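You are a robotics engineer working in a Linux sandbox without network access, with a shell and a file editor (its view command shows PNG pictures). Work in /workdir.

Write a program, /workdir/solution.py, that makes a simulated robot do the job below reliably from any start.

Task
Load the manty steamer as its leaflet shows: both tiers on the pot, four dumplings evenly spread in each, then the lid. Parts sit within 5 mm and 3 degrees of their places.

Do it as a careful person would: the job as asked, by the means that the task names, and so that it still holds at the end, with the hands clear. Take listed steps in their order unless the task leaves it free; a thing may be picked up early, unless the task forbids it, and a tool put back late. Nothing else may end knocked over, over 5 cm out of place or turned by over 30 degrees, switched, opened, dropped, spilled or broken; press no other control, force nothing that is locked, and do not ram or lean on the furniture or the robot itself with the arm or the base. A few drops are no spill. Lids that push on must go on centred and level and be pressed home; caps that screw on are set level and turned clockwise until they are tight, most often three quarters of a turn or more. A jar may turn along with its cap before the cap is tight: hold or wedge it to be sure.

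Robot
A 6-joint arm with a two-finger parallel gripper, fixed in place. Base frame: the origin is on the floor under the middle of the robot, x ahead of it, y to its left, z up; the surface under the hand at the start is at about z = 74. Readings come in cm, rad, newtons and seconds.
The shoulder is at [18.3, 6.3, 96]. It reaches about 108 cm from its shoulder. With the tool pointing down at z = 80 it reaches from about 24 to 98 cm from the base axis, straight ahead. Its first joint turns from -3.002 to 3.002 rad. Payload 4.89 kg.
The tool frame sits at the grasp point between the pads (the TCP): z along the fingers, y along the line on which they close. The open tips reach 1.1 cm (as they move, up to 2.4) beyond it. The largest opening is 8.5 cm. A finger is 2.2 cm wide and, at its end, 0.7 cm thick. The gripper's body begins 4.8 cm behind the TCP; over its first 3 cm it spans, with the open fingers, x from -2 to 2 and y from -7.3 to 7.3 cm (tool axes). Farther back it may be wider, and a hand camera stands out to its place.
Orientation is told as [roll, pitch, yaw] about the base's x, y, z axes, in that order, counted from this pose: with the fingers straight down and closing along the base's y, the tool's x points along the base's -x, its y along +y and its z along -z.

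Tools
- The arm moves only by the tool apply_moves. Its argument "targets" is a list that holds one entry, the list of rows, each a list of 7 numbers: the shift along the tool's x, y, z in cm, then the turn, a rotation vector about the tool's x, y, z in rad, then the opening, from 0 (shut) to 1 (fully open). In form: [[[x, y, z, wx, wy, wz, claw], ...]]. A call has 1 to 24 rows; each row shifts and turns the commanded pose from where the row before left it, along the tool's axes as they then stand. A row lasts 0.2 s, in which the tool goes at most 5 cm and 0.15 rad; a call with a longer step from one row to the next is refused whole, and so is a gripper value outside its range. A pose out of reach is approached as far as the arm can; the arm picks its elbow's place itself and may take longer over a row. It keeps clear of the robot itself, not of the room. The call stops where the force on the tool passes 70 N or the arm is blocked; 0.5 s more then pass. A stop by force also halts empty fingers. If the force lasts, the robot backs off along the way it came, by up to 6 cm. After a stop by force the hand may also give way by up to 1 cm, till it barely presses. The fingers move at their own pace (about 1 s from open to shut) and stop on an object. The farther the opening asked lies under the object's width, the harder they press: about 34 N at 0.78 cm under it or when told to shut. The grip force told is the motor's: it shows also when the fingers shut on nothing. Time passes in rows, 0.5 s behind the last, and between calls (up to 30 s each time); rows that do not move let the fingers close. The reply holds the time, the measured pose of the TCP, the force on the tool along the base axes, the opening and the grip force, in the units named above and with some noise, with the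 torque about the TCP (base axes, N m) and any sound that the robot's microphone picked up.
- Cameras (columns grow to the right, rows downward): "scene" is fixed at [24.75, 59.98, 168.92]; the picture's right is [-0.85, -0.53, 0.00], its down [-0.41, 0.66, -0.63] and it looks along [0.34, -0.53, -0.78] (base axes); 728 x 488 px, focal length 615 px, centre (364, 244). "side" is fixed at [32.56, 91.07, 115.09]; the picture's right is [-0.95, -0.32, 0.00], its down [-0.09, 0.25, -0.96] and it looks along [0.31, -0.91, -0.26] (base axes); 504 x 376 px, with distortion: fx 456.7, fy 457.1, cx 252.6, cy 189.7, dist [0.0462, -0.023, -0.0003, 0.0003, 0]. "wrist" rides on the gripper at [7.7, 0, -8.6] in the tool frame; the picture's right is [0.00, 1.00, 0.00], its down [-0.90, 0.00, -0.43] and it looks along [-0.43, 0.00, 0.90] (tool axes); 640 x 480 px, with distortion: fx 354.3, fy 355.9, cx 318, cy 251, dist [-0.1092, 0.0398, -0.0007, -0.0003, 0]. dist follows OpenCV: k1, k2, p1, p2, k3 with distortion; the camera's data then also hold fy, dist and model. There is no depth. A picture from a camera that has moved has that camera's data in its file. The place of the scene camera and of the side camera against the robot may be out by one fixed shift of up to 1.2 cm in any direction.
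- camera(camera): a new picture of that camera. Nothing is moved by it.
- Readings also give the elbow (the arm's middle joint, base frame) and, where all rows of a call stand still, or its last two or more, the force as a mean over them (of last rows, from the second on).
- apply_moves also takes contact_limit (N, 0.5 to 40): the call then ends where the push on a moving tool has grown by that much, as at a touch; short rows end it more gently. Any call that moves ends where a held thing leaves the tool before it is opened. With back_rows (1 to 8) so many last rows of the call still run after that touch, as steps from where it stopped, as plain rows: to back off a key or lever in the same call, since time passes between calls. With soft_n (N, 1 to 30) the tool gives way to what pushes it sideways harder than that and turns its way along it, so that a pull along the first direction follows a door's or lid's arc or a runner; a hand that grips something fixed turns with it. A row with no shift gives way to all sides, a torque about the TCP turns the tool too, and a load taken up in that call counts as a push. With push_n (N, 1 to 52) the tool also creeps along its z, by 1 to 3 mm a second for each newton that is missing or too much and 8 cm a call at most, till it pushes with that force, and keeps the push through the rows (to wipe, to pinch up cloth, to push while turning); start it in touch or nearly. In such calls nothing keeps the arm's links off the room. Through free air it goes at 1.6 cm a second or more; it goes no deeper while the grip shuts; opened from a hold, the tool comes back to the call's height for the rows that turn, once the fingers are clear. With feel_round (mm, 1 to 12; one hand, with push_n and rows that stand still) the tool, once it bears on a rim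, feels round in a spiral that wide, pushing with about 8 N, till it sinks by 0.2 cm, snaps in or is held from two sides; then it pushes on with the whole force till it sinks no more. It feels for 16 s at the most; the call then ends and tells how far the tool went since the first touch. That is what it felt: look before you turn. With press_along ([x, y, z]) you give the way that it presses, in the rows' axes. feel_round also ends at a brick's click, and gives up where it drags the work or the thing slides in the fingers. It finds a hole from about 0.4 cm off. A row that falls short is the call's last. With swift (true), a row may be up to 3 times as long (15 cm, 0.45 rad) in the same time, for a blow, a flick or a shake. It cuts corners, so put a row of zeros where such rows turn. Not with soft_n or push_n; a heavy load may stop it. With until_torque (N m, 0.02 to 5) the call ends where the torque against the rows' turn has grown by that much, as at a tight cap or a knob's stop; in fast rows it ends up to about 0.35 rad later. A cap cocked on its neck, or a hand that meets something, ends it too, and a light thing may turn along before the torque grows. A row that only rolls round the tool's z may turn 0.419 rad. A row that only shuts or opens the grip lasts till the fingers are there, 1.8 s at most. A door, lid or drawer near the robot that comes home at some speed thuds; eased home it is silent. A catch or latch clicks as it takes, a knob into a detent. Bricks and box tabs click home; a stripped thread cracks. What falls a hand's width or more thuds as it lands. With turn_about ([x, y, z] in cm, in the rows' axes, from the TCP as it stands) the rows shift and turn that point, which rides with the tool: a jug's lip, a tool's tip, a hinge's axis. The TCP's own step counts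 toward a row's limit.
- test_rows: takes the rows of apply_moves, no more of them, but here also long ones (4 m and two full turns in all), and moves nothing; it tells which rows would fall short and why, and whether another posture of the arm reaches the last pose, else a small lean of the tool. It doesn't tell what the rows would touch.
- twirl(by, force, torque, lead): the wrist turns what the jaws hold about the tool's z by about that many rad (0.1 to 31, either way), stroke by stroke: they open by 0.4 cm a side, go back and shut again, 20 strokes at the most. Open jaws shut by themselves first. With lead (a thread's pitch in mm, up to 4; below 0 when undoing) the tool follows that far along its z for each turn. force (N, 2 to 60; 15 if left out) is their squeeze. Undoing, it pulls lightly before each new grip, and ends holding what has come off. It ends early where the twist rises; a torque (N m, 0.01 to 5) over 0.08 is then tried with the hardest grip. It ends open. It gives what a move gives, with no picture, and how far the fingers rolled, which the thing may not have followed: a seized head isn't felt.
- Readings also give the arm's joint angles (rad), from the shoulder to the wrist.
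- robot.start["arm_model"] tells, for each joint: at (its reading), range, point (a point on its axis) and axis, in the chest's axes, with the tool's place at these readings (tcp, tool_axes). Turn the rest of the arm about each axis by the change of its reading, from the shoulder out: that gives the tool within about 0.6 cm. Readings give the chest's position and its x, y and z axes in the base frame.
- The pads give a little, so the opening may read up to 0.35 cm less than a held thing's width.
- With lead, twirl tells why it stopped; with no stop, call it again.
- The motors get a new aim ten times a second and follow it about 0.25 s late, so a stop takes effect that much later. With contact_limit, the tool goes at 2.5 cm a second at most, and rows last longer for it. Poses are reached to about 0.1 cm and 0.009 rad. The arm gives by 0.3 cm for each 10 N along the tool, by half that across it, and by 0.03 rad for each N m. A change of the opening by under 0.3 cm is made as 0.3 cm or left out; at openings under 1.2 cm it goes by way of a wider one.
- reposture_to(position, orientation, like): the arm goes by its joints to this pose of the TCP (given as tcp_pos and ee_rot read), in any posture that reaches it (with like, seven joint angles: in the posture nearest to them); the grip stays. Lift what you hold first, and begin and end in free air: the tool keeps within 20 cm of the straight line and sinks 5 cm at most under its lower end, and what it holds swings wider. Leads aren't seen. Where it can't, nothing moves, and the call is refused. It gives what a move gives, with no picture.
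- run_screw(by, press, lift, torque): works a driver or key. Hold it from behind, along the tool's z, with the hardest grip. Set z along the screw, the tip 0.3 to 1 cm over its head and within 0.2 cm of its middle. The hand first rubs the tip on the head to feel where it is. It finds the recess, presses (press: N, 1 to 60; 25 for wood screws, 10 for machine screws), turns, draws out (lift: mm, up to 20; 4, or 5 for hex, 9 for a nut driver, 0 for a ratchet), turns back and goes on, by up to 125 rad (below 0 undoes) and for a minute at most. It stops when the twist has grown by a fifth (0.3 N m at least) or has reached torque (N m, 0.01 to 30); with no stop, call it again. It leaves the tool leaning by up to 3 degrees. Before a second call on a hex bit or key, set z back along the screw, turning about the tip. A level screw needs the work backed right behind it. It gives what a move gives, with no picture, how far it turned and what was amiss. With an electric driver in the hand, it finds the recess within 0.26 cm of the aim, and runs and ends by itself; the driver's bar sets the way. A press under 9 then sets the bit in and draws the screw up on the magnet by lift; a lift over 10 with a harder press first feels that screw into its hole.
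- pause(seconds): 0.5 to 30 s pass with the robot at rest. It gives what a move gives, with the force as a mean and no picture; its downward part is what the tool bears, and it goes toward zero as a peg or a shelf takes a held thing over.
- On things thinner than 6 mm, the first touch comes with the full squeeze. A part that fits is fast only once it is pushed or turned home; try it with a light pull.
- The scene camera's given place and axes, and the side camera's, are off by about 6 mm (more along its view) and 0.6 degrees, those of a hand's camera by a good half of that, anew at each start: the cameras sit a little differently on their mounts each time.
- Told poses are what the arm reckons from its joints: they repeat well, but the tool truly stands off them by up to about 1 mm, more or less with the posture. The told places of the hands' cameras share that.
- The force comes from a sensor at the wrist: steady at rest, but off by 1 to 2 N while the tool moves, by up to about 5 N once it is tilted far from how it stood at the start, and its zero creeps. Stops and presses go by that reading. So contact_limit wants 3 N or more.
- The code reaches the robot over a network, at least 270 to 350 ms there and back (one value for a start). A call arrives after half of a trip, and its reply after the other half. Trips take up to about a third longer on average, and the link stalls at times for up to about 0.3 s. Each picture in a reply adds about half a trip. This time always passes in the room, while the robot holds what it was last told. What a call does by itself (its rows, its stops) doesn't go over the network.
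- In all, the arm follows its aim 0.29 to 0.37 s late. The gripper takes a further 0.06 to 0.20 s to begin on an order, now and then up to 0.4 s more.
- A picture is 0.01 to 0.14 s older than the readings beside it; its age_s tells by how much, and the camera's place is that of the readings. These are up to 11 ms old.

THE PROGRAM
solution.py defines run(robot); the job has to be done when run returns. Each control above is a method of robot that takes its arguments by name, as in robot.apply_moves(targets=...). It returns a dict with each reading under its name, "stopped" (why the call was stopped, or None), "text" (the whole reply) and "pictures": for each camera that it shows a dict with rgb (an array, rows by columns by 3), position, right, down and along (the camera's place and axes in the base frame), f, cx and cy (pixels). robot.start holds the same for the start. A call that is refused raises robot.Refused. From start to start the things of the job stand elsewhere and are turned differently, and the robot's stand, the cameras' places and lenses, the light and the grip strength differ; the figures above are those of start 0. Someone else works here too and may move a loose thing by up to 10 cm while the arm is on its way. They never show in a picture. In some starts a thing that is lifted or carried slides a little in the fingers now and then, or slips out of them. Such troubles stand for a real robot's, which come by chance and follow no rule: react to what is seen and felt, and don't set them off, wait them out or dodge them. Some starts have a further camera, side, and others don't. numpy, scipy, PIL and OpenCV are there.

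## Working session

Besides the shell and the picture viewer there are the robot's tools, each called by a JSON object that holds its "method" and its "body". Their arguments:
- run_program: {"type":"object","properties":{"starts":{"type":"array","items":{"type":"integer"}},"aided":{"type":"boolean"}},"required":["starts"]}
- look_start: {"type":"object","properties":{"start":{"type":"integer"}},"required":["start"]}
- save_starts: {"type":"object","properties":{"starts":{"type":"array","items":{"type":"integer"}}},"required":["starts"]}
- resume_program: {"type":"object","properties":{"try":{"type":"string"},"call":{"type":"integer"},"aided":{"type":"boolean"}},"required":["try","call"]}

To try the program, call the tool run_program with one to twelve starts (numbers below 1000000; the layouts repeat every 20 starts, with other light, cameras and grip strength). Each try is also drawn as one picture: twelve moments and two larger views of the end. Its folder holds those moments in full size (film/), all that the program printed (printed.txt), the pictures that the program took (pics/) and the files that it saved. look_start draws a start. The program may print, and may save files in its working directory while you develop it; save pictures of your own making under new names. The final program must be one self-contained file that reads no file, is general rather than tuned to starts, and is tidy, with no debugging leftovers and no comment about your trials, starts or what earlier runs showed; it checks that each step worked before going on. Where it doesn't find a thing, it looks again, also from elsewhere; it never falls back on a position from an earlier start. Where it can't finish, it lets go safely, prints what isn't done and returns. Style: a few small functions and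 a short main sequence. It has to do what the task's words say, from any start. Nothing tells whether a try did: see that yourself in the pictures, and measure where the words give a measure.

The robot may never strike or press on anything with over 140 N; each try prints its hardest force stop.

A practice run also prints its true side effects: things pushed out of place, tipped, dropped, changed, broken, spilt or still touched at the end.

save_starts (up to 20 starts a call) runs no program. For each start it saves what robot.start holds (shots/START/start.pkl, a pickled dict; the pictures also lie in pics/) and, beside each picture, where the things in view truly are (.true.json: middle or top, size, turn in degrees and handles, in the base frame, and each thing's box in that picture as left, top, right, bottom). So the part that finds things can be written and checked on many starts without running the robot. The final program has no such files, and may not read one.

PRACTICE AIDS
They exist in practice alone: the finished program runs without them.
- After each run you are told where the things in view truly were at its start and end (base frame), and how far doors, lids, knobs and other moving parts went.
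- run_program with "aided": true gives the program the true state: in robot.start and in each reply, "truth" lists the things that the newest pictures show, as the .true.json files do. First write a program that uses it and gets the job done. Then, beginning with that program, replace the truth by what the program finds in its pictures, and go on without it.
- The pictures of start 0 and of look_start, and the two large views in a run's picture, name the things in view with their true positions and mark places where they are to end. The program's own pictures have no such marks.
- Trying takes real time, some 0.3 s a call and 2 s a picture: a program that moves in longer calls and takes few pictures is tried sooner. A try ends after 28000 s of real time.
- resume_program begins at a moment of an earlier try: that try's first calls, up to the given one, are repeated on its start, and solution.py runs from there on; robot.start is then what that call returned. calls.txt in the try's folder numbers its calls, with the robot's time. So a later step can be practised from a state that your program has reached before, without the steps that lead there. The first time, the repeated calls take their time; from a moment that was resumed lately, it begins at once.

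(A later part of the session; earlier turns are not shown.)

```bash
cd /workdir && wc -l core.py && sed -n 1,330p core.py
```

```text
878 core.py
"""Loads the manty steamer: a tier, four dumplings, a tier, four dumplings, the lid.

All is measured with the wrist camera, whose mount is first calibrated on a tier's holes.
Lengths are in cm, angles in rad, and poses are 4 x 4 matrices in the base frame. A tier's pose
is that of its floor, the stack's that of its top rim (both with x along the handles), the lid's
that of its edge, and a dumpling's that of its middle, with z towards the knot.
"""
import cv2
import numpy as np
from scipy.ndimage import correlate1d, maximum_filter1d
from scipy.optimize import least_squares, linear_sum_assignment
from scipy.spatial import cKDTree
from scipy.spatial.transform import Rotation

TABLE, BOARD, POT_HEIGHT, TIER_HEIGHT = 74.0, 1.2, 8.35, 5.2
RIM_RADIUS, LID_RADIUS = 9.0, 9.17
HOLES = np.array([(radius * np.cos(angle), radius * np.sin(angle), 0)
                  for radius, count in ((1.2, 4), (2.8, 10), (4.4, 16), (6.0, 22), (7.4, 26))
                  for angle in np.arange(count) * 2 * np.pi / count])
HOLE_TREE = cKDTree(HOLES)
PLACES = np.array([(3.3, 3.3, 0), (3.3, -3.3, 0), (-3.3, 3.3, 0), (-3.3, -3.3, 0)])
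DOUGH = np.array([1.056, 1.0, 0.852])  # a dumpling's colour against that of steel
# How far a dumpling reaches from its middle, by the cosine (-1 to 1) of the angle to its axis.
BULGE = (1.7, 2.44, 2.49, 2.5, 2.44, 2.32, 2.2, 2.05, 1.84, 1.74, 1.7)
BELLY, KNOT = -0.55, 1.65
SURVEYS = ([(48, 12), (48, -18), (48, -48)], [(35, -65), (62, -45), (68, -15), (62, 20), (35, 30)])
DOWN = np.diag([-1.0, 1.0, -1.0])
ALL, SHIFT, LEVEL = [0, 1, 2, 3, 4, 5], [0, 1, 2], [0, 1]


class Setback(Exception):
    """An attempt has failed in a way that another may mend."""


# ---------------------------------------------------------------- poses

def frame(position=(0, 0, 0), turn=(0, 0, 0)):
    pose = np.eye(4)
    pose[:3, :3], pose[:3, 3] = Rotation.from_rotvec(turn).as_matrix(), position
    return pose


def hand_pose(position, yaw, pitch=0, roll=0):
    pose = frame(position)
    pose[:3, :3] = Rotation.from_euler("xyz", [roll, pitch, yaw]).as_matrix() @ DOWN
    return pose


def hand_angles(pose):
    """Yaw, pitch and roll, the yaw counted within the wrist's range at that place."""
    roll, pitch, yaw = Rotation.from_matrix(pose[:3, :3] @ DOWN).as_euler("xyz")
    middle = bearing(pose) - 0.3
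    return np.array([middle + wrap(yaw - middle), pitch, roll])


def aimed(position, axis):
    """The pose at this position whose z runs along the axis."""
    return frame(position, Rotation.align_vectors([axis], [(0, 0, 1)])[0].as_rotvec())


def raised(pose, by):
    return frame((0, 0, by)) @ pose


def levelled(pose, height):
    return frame((*pose[:2, 3], height), (0, 0, heading(pose)))


def carry(pose, points):
    return np.asarray(points) @ pose[:3, :3].T + pose[:3, 3]


def wrap(angle, period=2 * np.pi):
    return (angle + period / 2) % period - period / 2


def heading(pose):
    return np.arctan2(pose[1, 0], pose[0, 0])


def bearing(pose):
    return np.arctan2(pose[1, 3], pose[0, 3])


def tilt(pose):
    return np.arccos(np.clip(pose[2, 2], -1, 1))


def apart(one, other):
    return np.linalg.norm(one[:2, 3] - other[:2, 3])


def circle(count):
    angles = np.arange(count) * 2 * np.pi / count
    return np.column_stack([np.cos(angles), np.sin(angles), np.zeros(count)])


def grid(count, cell):
    ticks = np.arange(-count, count + 1) * cell
    return np.stack(np.broadcast_arrays(ticks, ticks[:, None], 0), -1)


def adjust(pose, misfit, free, scale=0.05):
    """Fits the free ones of a pose's three shifts and three turns, paying little heed to outliers."""
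    def moved(values):
        step = np.zeros(6)
        step[free] = values
        return pose @ frame(step[:3], step[3:] / 10)
    fit = least_squares(lambda values: np.append(misfit(moved(values)), 0.01 * values),
                        np.zeros(len(free)), loss="cauchy", f_scale=scale, max_nfev=40)
    return moved(fit.x)


# ---------------------------------------------------------------- pictures

class View:
    """A picture of the wrist camera with its geometry; the mount corrects the camera's told place."""

    def __init__(self, picture, mount):
        self.rgb = np.asarray(picture["rgb"], np.float32)
        self.grey = np.log(self.rgb.mean(2) + 10)
        self.hue = np.log((self.rgb[..., 0] + 15) / (self.rgb[..., 2] + 15))
        axes = np.column_stack([picture["right"], picture["down"], picture["along"]])
        self.told = frame(picture["position"], Rotation.from_matrix(axes).as_rotvec())
        self.pose = self.told @ mount
        self.eye = self.pose[:3, 3]
        self.focal = np.array([picture["f"], picture.get("fy", picture["f"])])
        self.middle = np.array([picture["cx"], picture["cy"]])
        self.lens = picture.get("dist", np.zeros(5))

    def distort(self, flat):
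        k1, k2, p1, p2, k3 = self.lens
        x, y = flat[..., 0], flat[..., 1]
        r2 = np.minimum(x * x + y * y, 2.5)
        gain = 1 + r2 * (k1 + r2 * (k2 + r2 * k3))
        return np.stack([x * gain + 2 * p1 * x * y + p2 * (r2 + 2 * x * x),
                         y * gain + 2 * p2 * x * y + p1 * (r2 + 2 * y * y)], -1)

    def pixels(self, points):
        local = carry(np.linalg.inv(self.pose), points)
        return self.distort(local[..., :2] / np.maximum(local[..., 2:], 1e-3)) * self.focal + self.middle

    def rays(self, pixels):
        """The pixels' directions in the camera's own axes."""
        seen = flat = (np.reshape(pixels, (-1, 2)) - self.middle) / self.focal
        for _ in range(12):
            flat = flat + seen - self.distort(flat)
        return np.column_stack([flat, np.ones(len(flat))])

    def ground(self, height, pixel=(320, 200)):
        """The level pose at this height that a pixel shows."""
        plane = frame((0, 0, height))
        return plane @ frame(on_plane(self.pose, self.rays(pixel), plane)[0])

    def sample(self, image, pose, points):
        """An image's values at a grid of points given in a pose's axes; NaN outside the picture."""
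        places = self.pixels(carry(pose, points)).astype(np.float32)
        return cv2.remap(image, places, None, cv2.INTER_LINEAR, borderValue=(np.nan,) * 3)


def on_plane(camera, rays, plane):
    """Where a camera's rays meet the xy plane of a pose, in that pose's axes."""
    local = np.linalg.inv(plane) @ camera
    ways = rays @ local[:3, :3].T
    return local[:3, 3] - ways * local[2, 3] / np.minimum(ways[:, 2:], -1e-3)


def blur(image, sigma):
    return cv2.GaussianBlur(image, (0, 0), sigma)


def peaks(score, least, window):
    """Columns and rows of the local maxima, refined between pixels, the highest first."""
    top = (score == cv2.dilate(score, np.ones((window, window)))) & (score > least)
    rows, cols = np.array(np.nonzero(top[1:-1, 1:-1])) + 1
    high = score[rows, cols]

    def vertex(before, after):
        return (after - before) / (2 * (high - before) + 2 * (high - after) + 1e-12)
    found = np.column_stack([cols + vertex(score[rows, cols - 1], score[rows, cols + 1]),
                             rows + vertex(score[rows - 1, cols], score[rows + 1, cols])])
    return found[np.argsort(-high)]


# ---------------------------------------------------------------- tiers, by their holes

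def spots(view, plane):
    """Rays to the small round spots that may be holes in about this plane."""
    sigma = 0.18 * view.focal[0] / max(carry(np.linalg.inv(plane), view.eye)[2], 5)
    smooth = blur(view.grey, sigma)
    xx, yy, xy = (cv2.Sobel(smooth, cv2.CV_32F, *order) / 4 for order in ((2, 0), (0, 2), (1, 1)))
    return view.rays(peaks(sigma ** 4 * (xx * yy - xy * xy), 0.003, 2 * int(2 * sigma) + 1)[:400])


def vote_holes(points, reach, cell=0.2):
    """The shift and turn at which the pattern of holes meets most of the points."""
    count, best = int(2 * reach / cell), (-1, None)
    points = points[np.abs(points).max(1) < reach + 8, :2]
    for turn in np.arange(-np.pi / 2, np.pi / 2, 0.04):
        shifts = (points[:, None] - carry(frame(turn=(0, 0, turn)), HOLES)[:, :2]).reshape(-1, 2)
        cols, rows = ((shifts[np.abs(shifts).max(1) < reach - cell] + reach) / cell).astype(int).T
        votes = np.bincount(rows * count + cols, minlength=count ** 2).reshape(count, count)
        _, most, _, place = cv2.minMaxLoc(blur(votes.astype(np.float32), 0.8))
        if most > best[0]:
            best = most, frame((*((np.array(place) + 0.5) * cell - reach), 0), (0, 0, turn))
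    return best[1]


def match_holes(camera, rays, pose, within):
    """The rays that hit holes of a tier in this pose, and those holes."""
    gaps, which = HOLE_TREE.query(on_plane(camera, rays, pose))
    return rays[gaps < within], HOLES[which[gaps < within]]


def fit_tier(view, guess, reach=2.5, rays=None):
    """The pose of a tier within reach of the guess, or None."""
    rays = spots(view, guess) if rays is None else rays
    pose = guess @ vote_holes(on_plane(view.pose, rays, guess), reach)
    for within in (0.45, 0.45, 0.3, 0.2):
        hits, holes = match_holes(view.pose, rays, pose, within)
        pose = adjust(pose, lambda trial: (on_plane(view.pose, hits, trial) - holes).ravel(), ALL)
    sure, loose = (len(match_holes(view.pose, rays, pose, within)[0]) for within in (0.12, 0.6))
    return pose if sure >= max(20, 0.7 * loose) else None


def see_tiers(view, height):
    """The tiers that stand with their floors at about this height."""
    plane, found = view.ground(height), []
    rays = spots(view, plane)
    while len(found) < 2 and (pose := fit_tier(view, plane, 0.8 * (view.eye[2] - height), rays)) is not None:
        found.append(pose)
        rays = rays[np.linalg.norm(on_plane(view.pose, rays, pose), axis=1) > RIM_RADIUS]
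    return found


# ---------------------------------------------------------------- pot and lid, by their circles

def ring_places(view, height, radius):
    """Level poses at which the picture may show a circle of this radius, the likeliest first."""
    plane, cell = view.ground(height), max((view.eye[2] - height) / 300, 0.08)
    down, across = np.gradient(blur(view.sample(view.grey, plane, grid(320, cell)), 1))
    slope = np.nan_to_num(across + 1j * down)
    grain = slope ** 2 / (np.abs(slope) ** 2 + 0.02 ** 2)
    spokes = grid(int((radius + 0.5) / cell), cell) @ (1, 1j, 0)
    band = np.exp(-0.5 * ((np.abs(spokes) - radius) / 0.17) ** 2)
    ring = band * np.exp(2j * np.angle(spokes)) / band.sum()
    score = sum(cv2.filter2D(part(grain), -1, part(ring), borderType=cv2.BORDER_CONSTANT)
                for part in (np.real, np.imag))
    return [plane @ frame((*((place - 320) * cell), 0)) for place in peaks(score, 0.15, 15)[:4]]


def bead(cuts):
    return cuts[:, 12:-12] - (cuts[:, :-24] + cuts[:, 24:]) / 2


def edge(cuts):
    return np.abs(cuts[:, 16:-8] - cuts[:, 8:-16])


def fit_ring(view, pose, radius, feature, free):
    """Fits a circle to a bright bead or to an edge; gives its pose and the share of it that is seen."""
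    def misfit(trial):
        return np.linalg.norm(on_plane(view.pose, rays, trial), axis=1) - radius
    spokes = circle(120)
    for width in (0.8, 0.4, 0.3):
        radii = radius + np.arange(-width - 0.24, width + 0.25, 0.02)
        cuts = view.sample(view.grey, pose, spokes[:, None] * radii[:, None])
        marks = np.nan_to_num(feature(cv2.GaussianBlur(cuts, (13, 1), 2.5)))
        points = carry(pose, spokes * radii[12 + marks.argmax(1), None])
        rays = view.rays(view.pixels(points[marks.max(1) > 0.04]))
        pose = adjust(pose, misfit, free)
    return pose, np.sum(np.abs(misfit(pose)) < 0.08) / len(spokes)


def along_handles(view, rim):
    """The rim's pose, turned so that x runs through the two black handles."""
    points = circle(720)[:, None] * np.array([[10.6], [10.9], [11.2]]) - (0, 0, 1.05)
    band = view.sample(view.grey, rim, points).mean(1)
    dark = np.clip(np.nan_to_num(np.nanmedian(band) - band), 0, 0.6)
    handle = np.interp(np.abs(np.arange(-50, 51)), (20, 30), (1, -1))
    best = correlate1d(dark[:360] + dark[360:], handle, mode="wrap").argmax()
    return rim @ frame(turn=(0, 0, best * np.pi / 360))


def see_pots(view, height):
    fits = [fit_ring(view, guess, RIM_RADIUS, bead, LEVEL) for guess in ring_places(view, height, RIM_RADIUS)]
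    return [along_handles(view, rim) for rim, share in fits if share > 0.55][:1]


def fit_lid(view, guess, free=ALL):
    """The pose of the lid close to the guess, or None."""
    pose, share = fit_ring(view, guess, LID_RADIUS, edge, free)
    knob = np.nan_to_num(view.sample(view.grey, pose, circle(24)[None] * 0.9 + (0, 0, 4.4)), nan=9)
    dome = np.nan_to_num(view.sample(view.grey, pose, circle(24)[None] * 6.5 + (0, 0, 1.2)))
    return pose if share > 0.45 and np.median(dome) - np.median(knob) > 0.35 else None


def see_lids(view, height):
    fits = (fit_lid(view, guess, LEVEL) for guess in ring_places(view, height, LID_RADIUS))
    return [pose for pose in fits if pose is not None][:1]


# ---------------------------------------------------------------- dumplings, by colour and outline

def bulge(cosine):
    return np.interp(cosine, np.linspace(-1, 1, len(BULGE)), BULGE)


def dough_blobs(view, white, height):
    """Poses of the dough-coloured blobs that have a dumpling's size; a channel may be overexposed."""
    rgb, dough = blur(view.rgb, 1) + 4, white * DOUGH
    wanted = np.minimum(dough * (rgb / dough).max(2, keepdims=True), 259)
    mask = (np.log(wanted / rgb).max(2) < 0.1) & (rgb.min(2) < 254) & (rgb.max(2) > 40)
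    mask = cv2.morphologyEx(mask.astype(np.uint8), cv2.MORPH_CLOSE, np.ones((3, 3)))
    depth = blur(cv2.distanceTransform(np.pad(mask, 1), cv2.DIST_L2, 5)[1:-1, 1:-1], 2)
    for pixel in peaks(depth, 5, 15):
        pose = view.ground(height, pixel)
        size = depth[int(pixel[1]), int(pixel[0])] * np.linalg.norm(pose[:3, 3] - view.eye) / view.focal[0]
        if 1.1 < size < 3.2:
            yield pose


def outline(view, pose):
    """The innermost colour edge round a dumpling: for each ray that grazes it, directions square to that ray."""
    spokes, radii = circle(48), np.arange(1.2, 3.2, 0.03)
    cut = aimed(pose[:3, 3], view.eye - pose[:3, 3])
    hue = cv2.GaussianBlur(view.sample(view.hue, cut, spokes[:, None] * radii[:, None]), (15, 1), 2.5)
    steps = np.nan_to_num(np.abs(hue[:, 8:] - hue[:, :-8]))
    clear = (steps == maximum_filter1d(steps, 9)) & (steps > np.maximum(0.35 * steps.max(1, keepdims=True), 0.04))
    rays = carry(cut, spokes * radii[4 + clear.argmax(1), None]) - view.eye
```

```bash
cd /workdir && sed -n 330,900p core.py
```

```text
    rays = carry(cut, spokes * radii[4 + clear.argmax(1), None]) - view.eye
    ways = np.cross(rays[clear.any(1), None], spokes @ cut[:3, :3].T)
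    return view.eye, ways / np.linalg.norm(ways, axis=2, keepdims=True)


def fit_dumpling(views, pose, free):
    """Fits a dumpling to its outlines; gives its pose and how well each outline agrees, from 0 to 1."""
    def gaps(trial):
        return [(ways @ (eye - trial[:3, 3]) - bulge(ways @ trial[:3, 2])).max(1) for eye, ways in outlines]
    for scale in (0.2, 0.05):
        outlines = [outline(view, pose) for view in views]
        pose = adjust(pose, lambda trial: np.concatenate(gaps(trial)), free, scale)
    return pose, [np.sum(1 / (1 + (gap / 0.12) ** 2)) / 48 for gap in gaps(pose)]


def towards_knot(view, pose):
    """The dumpling's pose, turned about its belly to where its pleats meet; None if no knot shows."""
    belly, points = carry(pose, (0, 0, BELLY)), grid(40, 0.06)
    cut, radii = aimed(belly, view.eye - belly), np.linalg.norm(points, axis=2)
    plan = np.nan_to_num(view.sample(view.grey, cut, points), nan=5)
    folds = np.clip(blur(plan, 2.2) - blur(plan, 0.8), 0, 0.1) * (radii < 1.85)
    collar, top = np.exp(-0.5 * ((radii - 0.63) / 0.1) ** 2), radii < 0.45
    _, most, _, (col, row) = cv2.minMaxLoc(cv2.filter2D(folds, -1, collar / collar.sum() - top / top.sum()))
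    aside = points[row, col, :2] * (1 - 1.9 / np.linalg.norm(view.eye - belly)) / (KNOT - BELLY)
    if most < 0.009 or aside @ aside > 0.6:
        return None
    axis = cut[:3, :3] @ (*aside, np.sqrt(1 - aside @ aside))
    return aimed(belly - BELLY * axis, axis)


def see_dumplings(view, white, height):
    """The dumplings at about this height; one that shows no knot is given as upside down."""
    found = []
    for blob in dough_blobs(view, white, height):
        if any(apart(blob, other) < 3 for other in found):
            continue
        pose, (match,) = fit_dumpling([view], blob, SHIFT)
        if (turned := towards_knot(view, pose)) is None:
            pose = pose @ frame(turn=(np.pi, 0, 0))
        else:
            pose, (match,) = fit_dumpling([view], turned, SHIFT)
        if match > 0.6 and abs(pose[2, 3] - height) < 4.5:
            found.append(pose)
    return found


# ---------------------------------------------------------------- the arm

class Arm:
    """Moves the hand, and notices when what it holds is gone."""

    def __init__(self, robot):
        self.robot, self.mount, self.opening, self.held = robot, np.eye(4), 8.5, None
        self.read(robot.start)
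        self.camera = np.linalg.inv(self.pose) @ View(robot.start["pictures"]["wrist"], self.mount).told

    def read(self, reply):
        self.pose, self.gap = hand_pose(reply["tcp_pos"], *reply["ee_rot"][::-1]), reply["finger_gap"]

    def look(self):
        view = View(self.robot.camera(camera="wrist")["pictures"]["wrist"], self.mount)
        self.pose = view.told @ np.linalg.inv(self.camera)
        return view

    def path(self, goals, step, turn=0.14):
        """Poses along straight legs through the goals; the hand turns about what it holds."""
        pivot, path = frame() if self.held is None else frame(self.held[:3, 3]), [self.pose]
        for goal in goals:
            start, end = (np.r_[(pose @ pivot)[:3, 3], hand_angles(pose)] for pose in (path[-1], goal))
            count = int(max(np.linalg.norm((end - start)[:3]) / step, np.abs(end - start)[3:].sum() / turn) + 0.99)
            path += [hand_pose(state[:3], *state[3:]) @ np.linalg.inv(pivot)
                     for state in np.linspace(start, end, max(count, 1) + 1)[1:]]
        return path

    def rows(self, path):
        steps = (np.linalg.inv(one) @ other for one, other in zip(path, path[1:]))
        return [[*map(float, step[:3, 3]), *map(float, Rotation.from_matrix(step[:3, :3]).as_rotvec()),
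                 self.opening / 8.5] for step in steps]

    def send(self, path, **options):
        """Follows the path and tells whether the hand was stopped."""
        rows = self.rows(path)
        for first in range(0, len(rows), 24):
            reply = self.robot.apply_moves(targets=[rows[first:first + 24]], **options)
            self.read(reply)
            if self.held is not None and (self.gap < 0.15 or "left the tool" in (reply["stopped"] or "")):
                self.held = None
                raise Setback("it has slipped out of the fingers")
            if reply["stopped"] or "out of reach" in reply["text"]:
                return True
        return False

    def move(self, *goals):
        """Goes through the goals and tells whether the hand has arrived."""
        self.send(self.path(goals + goals[-1:], 4.5 if self.held is None else 3.6))
        return np.linalg.norm(self.pose[:3, 3] - goals[-1][:3, 3]) < 0.6

    def feel(self, goal, step):
        """Creeps to the goal and tells whether something was touched on the way."""
        return self.send(self.path([goal], step), contact_limit=4.5)

    def reaches(self, *goals):
        rows = self.rows(self.path(goals, 20, 0.6))
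        return "every row is in reach" in self.robot.test_rows(targets=[rows])["text"]

    def drawn_in(self, pose):
        """The pose, moved towards the base as far as the arm's reach asks."""
        while np.hypot(*carry(pose, (0, 0, -20))[:2]) > 76 and not self.reaches(pose):
            pose = frame((*-0.035 * pose[:2, 3], 0)) @ pose
        return pose

    def grip(self, opening):
        self.opening = opening
        self.send([self.pose] * 2)

    def take(self, hand, part, kind):
        """Goes down to this pose of the hand and shuts the fingers on the part."""
        touched = self.feel(hand, 2)
        if np.linalg.norm(self.pose[:3, 3] - hand[:3, 3]) > 0.6:
            raise Setback(f"the fingers were stopped on the way to the {kind.name}")
        if touched:
            self.move(self.pose @ frame((0, 0, -0.4)))
        self.grip(0)
        if not kind.gaps[0] < self.gap < kind.gaps[1]:
            self.grip(kind.opening)
            raise Setback(f"the fingers have missed the {kind.name}")
        self.held = np.linalg.inv(self.pose) @ part

    def lower(self, hand, play=0.5):
        """Lowers what is held, and tells whether it is felt to rest at the height of this pose."""
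        touched = self.feel(raised(hand, play + 0.3), 2) or self.feel(raised(hand, -play - 0.3), 0.2)
        return touched and self.pose[2, 3] < hand[2, 3] + play

    def leave(self, kind, rests):
        """Backs off, letting go if the part rests where it should; tells whether it did."""
        if rests:
            self.held = None
            self.grip(kind.opening)
        self.move(self.pose @ frame((0, 0, -5)))
        return rests

    def withdraw(self):
        """Puts down whatever is still held, right where it is, and goes up."""
        if self.held is not None:
            self.held, width = None, self.gap
            self.feel(raised(self.pose, TABLE + 2.5 - self.pose[2, 3]), 2)
            self.grip(min(width + 2, 8.5))
        self.move(raised(self.pose, max(TABLE + 30 - self.pose[2, 3], 0)))


def hand_points(opening):
    """Points on the fingers, the gripper's body, the camera and the wrist, in the tool's axes."""
    side, depths = opening / 2, np.array([2.15, 1, 0, -1, -2, -3, -4, -4.8, -6.5, -8])
    thick = np.interp(-depths, (1, 3, 4.8, 7.8, 8), (1.1, 1.5, 2, 2, 4))
    wide = side + np.interp(-depths, (-2, 1, 3, 4.8), (0.75, 1.3, 2.6, 3.05))
    points = [(x * u, y * v, z) for x, y, z in zip(thick, wide, depths)
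              for u in (-1, 0, 1) for v in ((-1, 1) if z > -4.5 else (-1, -0.5, 0, 0.5, 1))]
    camera = [(x, y, -6.5) for x in (6, 10) for y in (-3, 0, 3)]
    return np.vstack([points, camera, circle(16) * 15 - (0, 0, 20)])


def clearance(points, rings):
    """For each set of points, its distance from upright rings (x, y, inner radius, outer radius, top)."""
    room = np.full(len(points), np.inf)
    for x, y, inner, outer, top in rings:
        radius = np.hypot(points[..., 0] - x, points[..., 1] - y)
        room = np.minimum(room, np.maximum(np.maximum(inner - radius, radius - outer), points[..., 2] - top).min(1))
    return room


# ---------------------------------------------------------------- the kinds of parts

class Tier:
    """Pinched by its wall, well away from the handles."""
    name, stand, seat, opening, gaps, hang = "tier", 0.25, -0.6, 2.5, (0.15, 1.0), 5.0
    turns, slack = (0, np.pi), (0.025, 0.3, 2.0)
    grasps = [frame(turn=(0, 0, angle + half)) @ hand_pose((8.9, 0, 4.65), side)
              for angle in np.radians(np.arange(36, 145, 18)) for half in (0, np.pi) for side in (-np.pi / 2, np.pi / 2)]
    fit, see = staticmethod(fit_tier), staticmethod(see_tiers)


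class Lid:
    """Taken by its knob."""
    name, stand, seat, opening, gaps, hang = "lid", 1.22, 0.37, 6.0, (2.6, 3.6), 6.2
    turns, slack = np.arange(12) * np.pi / 6, (0.07, 0.5, 0.4)
    grasps = [hand_pose((0, 0, 5.0), yaw) for yaw in turns]
    fit, see = staticmethod(fit_lid), staticmethod(see_lids)


class Dumpling:
    """Taken round its belly, with the fingers closing level and the hand leaning as needed."""
    name, opening, gaps = "dumpling", 6.0, (3.3, 5.1)
    leans = [hand_pose((0, 0, 0), yaw, pitch)
             for yaw in np.radians(np.arange(0, 360, 10)) for pitch in np.radians(np.arange(-55, 56, 5))]


class Stack:
    """The pot with the tiers that sit on it."""
    name = "pot"


# ---------------------------------------------------------------- the bench

class Bench:
    """What is known of the things on the table, the looking that keeps it true, and the ways between them."""

    def __init__(self, arm):
        self.arm, self.table, self.white, self.tiers_on, self.surveys = arm, TABLE, np.ones(3), 0, 0
        self.known = {Stack: [], Tier: [], Lid: [], Dumpling: []}
        self.inside, self.homes, self.spare, self.failed = [], {}, [], []
        self.drift = np.zeros(3)  # how far the top tier is shifted and turned against the pot

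    def top(self):
        return self.table + POT_HEIGHT + self.tiers_on * (TIER_HEIGHT + Tier.seat)

    def axis(self):
        """The top rim's pose, put half way back over the pot so that the seats' play does not add up."""
        return frame((*-self.drift[:2] / 2, 0)) @ self.known[Stack][0] @ frame(turn=(0, 0, -self.drift[2] / 2))

    def in_stack(self, pose):
        return any(apart(pose, rim) < RIM_RADIUS for rim in self.known[Stack]) and pose[2, 3] > self.table + 5

    def see(self, kind, view):
        if kind is Stack and self.tiers_on:
            tiers = see_tiers(view, self.top() - TIER_HEIGHT)
            return [levelled(tier, self.top()) for tier in tiers if abs(tier[2, 3] + TIER_HEIGHT - self.top()) < 1]
        if kind is Stack:
            return see_pots(view, self.top())
        if kind is Dumpling:
            return [pose for pose in see_dumplings(view, self.white, self.table + 2.5) if not self.in_stack(pose)]
        return [pose for pose in kind.see(view, self.table + kind.stand) if not self.in_stack(pose)]

    def travel(self, goal, hang=2.4):
        """Goes up, across above everything, and down to the goal."""
        start, end = (self.arm.drawn_in(raised(pose, max(self.top() + hang + 2 - pose[2, 3], 0)))
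                      for pose in (self.arm.pose, goal))
        return self.arm.move(start, end, goal)

    def bring(self, goal):
        """Carries a dumpling to just above the goal, as low as the stack and the things on the table allow."""
        line = self.arm.path([goal], 3.5, 0.4)
        points = np.array([carry(hand, hand_points(Dumpling.opening)) for hand in line])
        near = np.linalg.norm(points[..., :2] - self.known[Stack][0][:2, 3], axis=2) < 17
        lifts = (np.where(near, self.top() + 2.5, self.table + 7) - points[..., 2]).max(1)
        return self.arm.move(*map(raised, line, lifts), raised(goal, min(lifts[-1], TIER_HEIGHT + 0.3)))

    def look_from(self, hand):
        self.travel(self.arm.drawn_in(hand))
        return self.arm.look()

    def look_at(self, pose, height=27, slant=0.22, yaw=None):
        """A picture from about this height over a pose, with the view slanting along the hand's yaw."""
        yaw = bearing(pose) if yaw is None else yaw
        level = max(pose[2, 3] + height - 8.6, self.top() + 4.4)
        ahead = 7.7 - slant * (level + 8.6 - pose[2, 3])
        return self.look_from(hand_pose((*pose[:2, 3] + ahead * np.array([np.cos(yaw), np.sin(yaw)]), level), yaw))

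    def survey(self):
        """Looks over the whole table, from other places than the last time."""
        self.arm.opening = 8.5
        views = [self.look_from(hand_pose((x, y, self.table + 44), 0)) for x, y in SURVEYS[self.surveys % 2]]
        self.surveys += 1
        for kind in self.known:
            seen = [(apart(pose, view.pose), pose) for view in views for pose in self.see(kind, view)]
            fresh = []
            for _, pose in sorted(seen, key=lambda entry: entry[0]):
                if all(apart(pose, other) > 3.5 for other in fresh):
                    fresh.append(pose)
            self.known[kind] = fresh or (self.known[kind] if kind is Stack else [])

    def likeliest(self, kind):
        """The known part of this kind to go for next: the nearest to the stack, overturned ones late."""
        centre = self.known[Stack][0] if self.known[Stack] else frame()
        return min(self.known[kind], key=lambda pose: apart(pose, centre) + 20 * (tilt(pose) > np.pi / 2), default=None)

    def locate(self, kind):
        """A part of this kind, measured from right above it, and the picture of it."""
        lost = False
        for _ in range(6):
            if lost or not self.known[kind]:
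                self.survey()
            if (guess := self.likeliest(kind)) is None:
                continue
            view = self.look_at(guess, 22, 0.1) if kind is Dumpling else self.look_at(guess)
            seen = [pose for pose in self.see(kind, view) if apart(pose, guess) < 12]
            others = [pose for pose in self.known[kind]
                      if apart(pose, guess) > 11 and all(apart(pose, new) > 3.5 for new in seen)]
            lost = kind is Stack and not seen
            self.known[kind] = [guess] if lost else seen + others
            if seen and apart(self.likeliest(kind), guess) < 3:
                return self.likeliest(kind), view
        raise Setback(f"no {kind.name} is to be seen")

    def forget(self, kind, part):
        self.known[kind] = [pose for pose in self.known[kind] if apart(pose, part) > 2]
        self.inside = [pose for pose in self.inside if apart(pose, part) > 2]

    def obstacles(self, place):
        """Upright rings that stand for the known things, leaving out the one at this place."""
        rings = []
        for rim in self.known[Stack] + [raised(tier, TIER_HEIGHT) for tier in self.known[Tier] if apart(tier, place) > 0]:
            x, y, z = rim[:3, 3]
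            rings.append((x, y, 8.8, 12, z + 0.2) if apart(rim, place) < 8 else (x, y, 0, 9.2, z + 0.2))
            rings += [(*carry(rim, (u, v, 0))[:2], 0, 1.7, z - 0.9) for u in (-10.5, 10.5) for v in (-1, 1)]
        for lid in self.known[Lid]:
            steps = ((9.2, 1.3), (6, 2.6), (1.7, 4.5)) if apart(lid, place) > 0 else ()
            rings += [(*lid[:2, 3], 0, radius, lid[2, 3] + rise) for radius, rise in steps]
        return rings + [(*pose[:2, 3], 0, 2.4, pose[2, 3] + 1.8)
                        for pose in self.known[Dumpling] + self.inside if apart(pose, place) > 2]

    def choose(self, kind, place, hands, costs=0, ground=()):
        """The best of these poses of the hand that keeps clear of things and is in reach, or None."""
        hands = np.array(hands)
        points = hand_points(kind.opening) @ hands[:, :3, :3].transpose(0, 2, 1) + hands[:, None, :3, 3]
        room = clearance(points, self.obstacles(place))
        twist = np.abs([wrap(hand_angles(hand)[0] - bearing(hand) + 0.3) for hand in hands])
        stretch = np.maximum(np.abs(np.hypot(hands[:, 0, 3], hands[:, 1, 3]) - 62) - 20, 0)
        costs = costs + 0.15 * np.maximum(1.5 - room, 0) + 0.02 * twist + 0.01 * stretch
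        for failed in self.failed:
            costs = costs + 0.3 * (np.linalg.norm((hands - failed) * (1, 1, 1, 0.2), axis=(1, 2)) < 0.8)
        fits = (room > 0.1) & (twist < 2.75) & (clearance(points, [(0, 0, 0, 999, self.table), *ground]) > -0.1)
        ranked = [hands[index] for index in np.argsort(costs) if fits[index]]
        return next((hand for hand in ranked[:30] if self.arm.reaches(hand @ frame((0, 0, -7)), hand)), None)

    def pick(self, kind, part, hand, refit):
        """Takes the part, after a last look from just above it."""
        if hand is None:
            raise Setback(f"there is no room to take the {kind.name}")
        self.arm.opening = kind.opening
        self.failed.append(hand)
        if not self.travel(hand @ frame((0, 0, -6.5))):
            raise Setback(f"the hand does not get to the {kind.name}")
        now = refit(self.arm.look(), part)
        if now is None or apart(now, part) > 1:
            self.failed.pop()
            raise Setback(f"the {kind.name} is no longer where it was")
        self.arm.take(now @ np.linalg.inv(part) @ hand, now, kind)
        self.failed.pop()
        self.forget(kind, part)


# ---------------------------------------------------------------- the steps
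# Each looks, tells whether its work is done, and otherwise makes one move towards that.

def calibrate(bench):
    """Finds the camera's true mount, the table's height and the light's colour from views of a tier."""
    tier, view = bench.locate(Tier)
    views = [view]
    for yaw, pitch, roll in ((-0.2, 0.4, 0), (-1.6, 0.1, 0), (1.0, 0.3, 0.25), (-0.2, 0.2, -0.35)):
        turned = hand_pose((0, 0, 0), bearing(tier) + yaw, pitch, roll)
        views.append(bench.look_from(frame(tier[:3, 3] - carry(turned @ bench.arm.camera, (0, -4.5, 30))) @ turned))
    fits = [fit_tier(view, tier, 4) for view in views]
    if any(fit is None for fit in fits):
        raise Setback("the tier does not show in every view")
    matches = [match_holes(view.pose, spots(view, fit), fit, 0.15) for view, fit in zip(views, fits)]

    def misfit(values):
        mount, pose = frame(values[:3], values[3:6]), frame(values[6:9], (0, 0, values[9]))
        return np.concatenate([(on_plane(view.told @ mount, rays, pose) - holes)[:, :2].ravel()
                               for view, (rays, holes) in zip(views, matches)])
    fit = least_squares(misfit, [0] * 6 + [*tier[:3, 3], heading(tier)], loss="soft_l1", f_scale=0.03)
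    if np.sqrt(np.mean(fit.fun ** 2)) > 0.04:
        raise Setback("the views of the tier do not agree")
    bench.arm.mount, bench.table = frame(fit.x[:3], fit.x[3:6]), fit.x[8] - Tier.stand
    floors = [view.sample(view.rgb, pose, grid(20, 0.25)) + 4 for view, pose in zip(views, fits)]
    bench.white = np.nanmedian([floor / floor[..., 1:2] for floor in floors], axis=(0, 1, 2))
    bench.surveys = 0
    bench.survey()
    return True


def sits(kind, part, seat):
    """Whether a tier or the lid lies in its seat: level, at that height, and centred."""
    return all(np.less((tilt(part), abs(part[2, 3] - seat[2, 3]), apart(part, seat)), kind.slack))


def put_cover(bench, kind, goal):
    """Brings the held tier or lid to the goal; tells whether it was seen to rest there and let go."""
    arm = bench.arm
    hands = [goal @ frame(turn=(0, 0, turn)) @ np.linalg.inv(arm.held) for turn in kind.turns]
    if (hand := bench.choose(kind, goal, hands)) is None or not bench.travel(raised(hand, 3), kind.hang):
        return False
    goal = hand @ arm.held
    if (seen := kind.fit(arm.look(), arm.pose @ arm.held)) is not None:
        dbg("in hand", (np.linalg.inv(arm.pose @ arm.held) @ seen)[:3, 3], np.degrees(Rotation.from_matrix((np.linalg.inv(arm.pose @ arm.held) @ seen)[:3, :3]).as_rotvec()))
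        arm.held = np.linalg.inv(arm.pose) @ seen
    else: dbg("in hand NONE")
    hand = goal @ np.linalg.inv(arm.held)
    felt = arm.move(raised(hand, 2)) and arm.lower(hand)
    seen = kind.fit(arm.look(), goal)
    dbg("rest", felt, "NONE" if seen is None else np.r_[np.degrees(tilt(seen)), seen[:3, 3] - goal[:3, 3]])
    return arm.leave(kind, felt if seen is None else sits(kind, seen, goal))


def move_cover(bench, kind, part, on_stack):
    """Moves a tier or the lid onto the stack, or else to where it stood on the table."""
    hand = bench.choose(kind, part, [part @ grasp for grasp in kind.grasps])
    bench.pick(kind, part, hand, kind.fit)
    if on_stack and any(put_cover(bench, kind, raised(bench.axis(), kind.seat)) for _ in range(2)):
        return
    if not any(put_cover(bench, kind, bench.homes[kind]) for _ in range(2)):
        raise Setback(f"the {kind.name} does not come to rest")
    bench.known[kind].append(bench.homes[kind])


def cover(bench, kind):
    """Seats a tier or the lid on the stack."""
    if kind in bench.homes:
        seat = raised(bench.known[Stack][0], kind.seat)
        view = bench.look_at(seat, 31)
        parts = [kind.fit(view, pose) for pose in kind.see(view, seat[2, 3])]
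        for part in (pose for pose in parts if pose is not None and pose[2, 3] > seat[2, 3] - 3):
            dbg("cover", np.r_[np.degrees(tilt(part)), part[:3, 3] - seat[:3, 3], np.degrees(wrap(heading(part) - heading(seat), np.pi))].round(2), bench.drift)
            offset = np.r_[(part - seat)[:2, 3], wrap(heading(part) - heading(seat), np.pi)]
            if sits(kind, part, seat) and (kind is Lid or abs(offset[2]) < 0.022):
                del bench.homes[kind]
                bench.tiers_on, bench.inside = bench.tiers_on + 1, []
                bench.known[Stack], bench.drift = [levelled(part, bench.top())], bench.drift + offset.clip(-0.25, 0.25)
                return True
            move_cover(bench, kind, part, sits(kind, part, seat))
            return False
    if not bench.tiers_on:
        bench.locate(Stack)
    elif not fill(bench):
        return False
    part, _ = bench.locate(kind)
    bench.homes[kind] = levelled(part, bench.table + kind.stand)
    move_cover(bench, kind, part, True)
    return False


def size_up(bench, dumpling, view):
    """The pose of a dumpling that shows no knot from above, from its outlines seen all round."""
    views = [view] + [bench.look_at(dumpling, 20, 0.55, bearing(dumpling) + yaw) for yaw in (1.8, -0.3, -2.4)]
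    belly = carry(dumpling, (0, 0, -BELLY))
    axes = np.vstack([circle(8) * 0.7 - (0, 0, 0.7), circle(4) * 0.7 + (0, 0, 0.7), [(0, 0, 1)]])
    fits = [fit_dumpling(views, aimed(belly - BELLY * axis, axis), ALL) for axis in axes]
    pose, matches = max(fits, key=lambda fit: sum(fit[1]))
    dbg("size_up", np.r_[np.degrees(tilt(pose)), pose[:3, 2], pose[:3, 3], matches].round(2))
    if np.median(matches) < 0.66:
        bench.forget(Dumpling, dumpling)
        raise Setback("what looked like a dumpling is none")
    return pose


def pick_dumpling(bench, dumpling, view):
    """Takes a dumpling as nearly along its axis as there is room for."""
    if tilt(dumpling) > np.pi / 2:
        dumpling = size_up(bench, dumpling, view)
    if tilt(dumpling) < 0.2:
        dumpling = frame(dumpling[:3, 3])
    belly, points = carry(dumpling, (0, 0, BELLY)), grid(8, 0.6)
    board = levelled(dumpling, bench.table + BOARD)
    wood = view.sample(view.hue, board, points) > np.log(bench.white[0] / bench.white[2]) + 0.4
    ground = [(x, y, 0, 0.45, z) for x, y, z in carry(board, points[wood])]
    ground.append((*bench.known[Stack][0][:2, 3], 0, RIM_RADIUS, bench.top() - TIER_HEIGHT))
    options = [(lean, back) for lean in Dumpling.leans for back in (1.35, 1.75)]
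    hands = [frame(belly - back * lean[:3, 2]) @ lean for lean, back in options]
    costs = [np.arccos(np.clip(-lean[:3, 2] @ dumpling[:3, 2], -1, 1)) + back / 2 for lean, back in options]

    def refit(close, guess):
        pose, matches = fit_dumpling([view, close], guess, SHIFT)
        dbg("refit", pose[:3, 3] - guess[:3, 3], np.array(matches), np.degrees(tilt(guess)))
        return pose if min(matches) > 0.4 and abs(pose[2, 3] - guess[2, 3]) < 0.8 else None
    bench.pick(Dumpling, dumpling, bench.choose(Dumpling, dumpling, hands, np.array(costs), ground), refit)
    bench.arm.held[1, 3] = -BELLY * bench.arm.held[1, 2]
    if tilt(dumpling) == 0 and not bench.in_stack(dumpling):
        bench.spare.append(raised(dumpling, -bulge(-1)))


def dumpling_hand(bench, spot, most_tilt):
    """The pose of the hand that stands the held dumpling most nearly upright on a free spot, or None."""
    if any(apart(spot, other) < 4.8 for other in bench.known[Dumpling] + bench.inside):
        return None
    hands, tilts = [], []
    for lean in Dumpling.leans:
        dumpling = lean @ bench.arm.held
        if tilt(dumpling) < most_tilt:
            hands.append(frame(spot[:3, 3] + (0, 0, bulge(-dumpling[2, 2])) - dumpling[:3, 3]) @ lean)
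            tilts.append(tilt(dumpling))
    ground = [(*spot[:2, 3], 0, 15, spot[2, 3])]
    return bench.choose(Dumpling, spot, hands, np.array(tilts), ground) if hands else None


def put_dumpling(bench, spot, most_tilt, play):
    """Stands the held dumpling on a free spot; tells whether it was let go there."""
    hand = dumpling_hand(bench, spot, most_tilt)
    return hand is not None and bench.bring(hand) and bench.arm.leave(Dumpling, bench.arm.lower(hand, play))


def put_aside(bench):
    """Stands the held dumpling as upright as may be where one was taken before."""
    middle = frame(np.mean([pose[:3, 3] for pose in bench.spare + bench.known[Dumpling]], axis=0))
    for spot in sorted(bench.spare, key=lambda pose: apart(pose, middle)):
        if put_dumpling(bench, spot, np.pi, 1.5):
            bench.known[Dumpling].append(raised(spot, bulge(-1)))
            return
    raise Setback("there is no spot to put the dumpling down")


def fill(bench):
    """Gets four dumplings to stand on their places in the top tier."""
    _, view = bench.locate(Stack)
    floor = raised(bench.axis(), -TIER_HEIGHT)
    height = floor[2, 3] + bulge(-1)
    bench.inside = [pose for pose in see_dumplings(view, bench.white, height) if bench.in_stack(pose)]
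    spots_seen = np.array([view.ground(height, view.pixels(pose[:3, 3]))[:2, 3] for pose in bench.inside])
    errors = np.linalg.norm(spots_seen.reshape(-1, 1, 2) - carry(floor, PLACES)[:, :2], axis=2)
    pairs = list(zip(*linear_sum_assignment(errors ** 2)))
    wrong = [(one, place) for one, place in pairs if errors[one, place] > 0.3 or tilt(bench.inside[one]) > 0.25]
    if wrong or len(pairs) == 4: dbg("fill", *[f"{errors[one, place]:.2f}/{np.degrees(tilt(bench.inside[one])):.0f}" for one, place in pairs])
    if wrong:
        one, place = max(wrong, key=lambda pair: errors[pair] + bench.inside[pair[0]][2, 3])
        pick_dumpling(bench, bench.inside[one], view)
    elif len(pairs) < 4:
        place = min(set(range(4)) - {place for _, place in pairs})
        pick_dumpling(bench, *bench.locate(Dumpling))
    else:
        return True
    if not put_dumpling(bench, floor @ frame(PLACES[place]), 0.25, 0.7):
        put_aside(bench)
    return False


def persist(bench, step, arguments, tries):
    """Repeats a step until it sees its work done."""
    for _ in range(tries):
        try:
            if step(bench, *arguments):
                return True
        except (Setback, bench.arm.robot.Refused) as trouble:
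            print(f"Trying again: {trouble}.")
            bench.arm.withdraw()
    return False


def run(robot):
    bench = Bench(Arm(robot))
    steps = [("find the parts", calibrate, (), 4),
             ("seat the first tier", cover, (Tier,), 8),
             ("fill the first tier", fill, (), 16),
             ("seat the second tier", cover, (Tier,), 10),
             ("fill the second tier", fill, (), 16),
             ("put on the lid", cover, (Lid,), 10)]
    while steps and persist(bench, *steps[0][1:]):
        steps.pop(0)
    bench.arm.withdraw()
    if steps:
        print("Not done:", ", ".join(step[0] for step in steps))
```

```bash
cd /workdir && ls runs | tail -20; cat devtail.py; cat mk.py; cat inj_d.py
```

```text
012_start28
013_start23
013_start25
013_start27
013_start28
014_start23
015_start25
015_start27
015_start28
015_start29
015_start30
015_start31
015_start32
015_start33
015_start34
015_start35
016_start36
016_start37
016_start38
016_start39


# ================= development harness (not part of the final program)
import pickle as _pickle, os as _os, json as _json, glob as _glob, sys as _sys, traceback as _tb
np.set_printoptions(precision=2, suppress=True, linewidth=200)
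_LINES = []
def dbg(*a):
    _LINES.append("   # " + " ".join(f"{x:.2f}" if isinstance(x, float) else str(x) for x in a))
_print = print
def print(*a):
    dbg(*a); _print(f"[{len(_Log.log)}]", *a)
def _where():
    f, names = _sys._getframe(2), []
    while f and f.f_code.co_name not in ("persist", "run"):
        if not f.f_code.co_name.startswith("<") and f.f_code.co_name not in ("send", "look_from", "travel", "move", "feel", "call"): names.append(f.f_code.co_name)
        f = f.f_back
    return ">".join(names[::-1])
class _Log:
    log = []
    def __init__(self, robot, replay=None):
        self.robot, self.Refused, self.start, self.old, self.files = robot, robot.Refused, robot.start, [], []
        if replay:
            self.start, old = _pickle.load(open(replay[0] + "/log.pkl", "rb"))
            self.old = old[:replay[1]]
    def __getattr__(self, name):
        def call(**kw):
            n = len(self.log)
            if n < len(self.old):
                assert self.old[n][0] == name, (n, name, self.old[n][0])
                reply = dict(self.old[n][2])
                if name == "camera":
                    reply["pictures"] = {k: dict(p, rgb=cv2.imdecode(p["png"], 1)) for k, p in reply["pictures"].items()}
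            elif name == "apply_moves" and "inject" in globals():
                reply = inject(self.robot, _where(), kw)
            else:
                reply = getattr(self.robot, name)(**kw)
            keep = dict(reply)
            keep["pictures"] = {k: {**{a: b for a, b in p.items() if a != "rgb"}, "png": cv2.imencode(".png", np.asarray(p["rgb"]))[1]} for k, p in (reply.get("pictures") or {}).items()}
            self.log.append((name, kw, keep))
            line = f"{n + 1} {_where()}"
            if name == "apply_moves" or name == "pause":
                line += f" n={len(kw.get('targets', [[]])[0])} t={reply.get('t')} p={reply['tcp_pos']} r={np.degrees(reply['ee_rot']).round(1)} gap={reply['finger_gap']} F={reply['contact_force']} M={reply['wrist_torque']}"
                if reply["stopped"]: line += " STOP: " + reply["stopped"][11:50]
                if "reach" in reply["text"]: line += " OUT OF REACH"
            elif name == "test_rows" and "every row is in reach" not in reply["text"]:
                line += " " + reply["text"][:90].replace("\n", " ")
            _LINES.append(line)
            return reply
        return call
_run = run
def run(robot):
    log = _Log(robot, REPLAY)
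    try:
        _run(log)
    except Exception:
        _print(_tb.format_exc())
    finally:
        start = dict(log.start); start["pictures"] = {"wrist": start["pictures"]["wrist"]}
        _pickle.dump((start, log.log), open("log.pkl", "wb"))
        open("log.txt", "w").write("\n".join(_LINES) + "\n")
"""python3 mk.py [run_dir call] [extra.py]  -> solution.py = core + harness"""
import sys,os
a=sys.argv[1:]; extra=''
if a and a[-1].endswith('.py'): extra=open(a.pop()).read()
rep=(os.path.abspath(a[0]),int(a[1])) if a else None
open('solution.py','w').write(open('core.py').read()+f"\nREPLAY = {rep!r}\n"+extra+open('devtail.py').read())
import py_compile; py_compile.compile('solution.py',doraise=True)

_rng = None
P_DUMPLING, P_COVER, MOST = 0.45, 0.0, 5
_count = 0
def inject(robot, where, kw):
    """drops what is carried at a random row"""
    global _rng, _count
    if _rng is None: _rng = np.random.default_rng(int(abs(sum(robot.start["tcp_pos"])) * 100 + np.asarray(robot.start["pictures"]["wrist"]["rgb"]).sum()) + SEED)
    rows = kw["targets"][0]
    p = P_DUMPLING if where.endswith("bring") else P_COVER if where.endswith("put_cover") and len(rows) > 6 else 0
    if rows[0][6] == 0 and _count < MOST and _rng.random() < p:
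        _count += 1
        k = int(_rng.integers(2, len(rows) + 1))
        new = rows[:k] + [r[:6] + [0.85] for r in (rows[k:k + 3] + [[0.] * 7] * 3)[:3]]
        reply = robot.apply_moves(targets=[new[:24]])
        _print("   dropped in", where, "row", k, "of", len(rows), "near", reply["tcp_pos"])
        robot.apply_moves(targets=[[[0, 0, -2.5, 0, 0, 0, 0.85]] * 2])
        return robot.apply_moves(targets=[[[0.] * 7]])
    return robot.apply_moves(**kw)
SEED = 0
```

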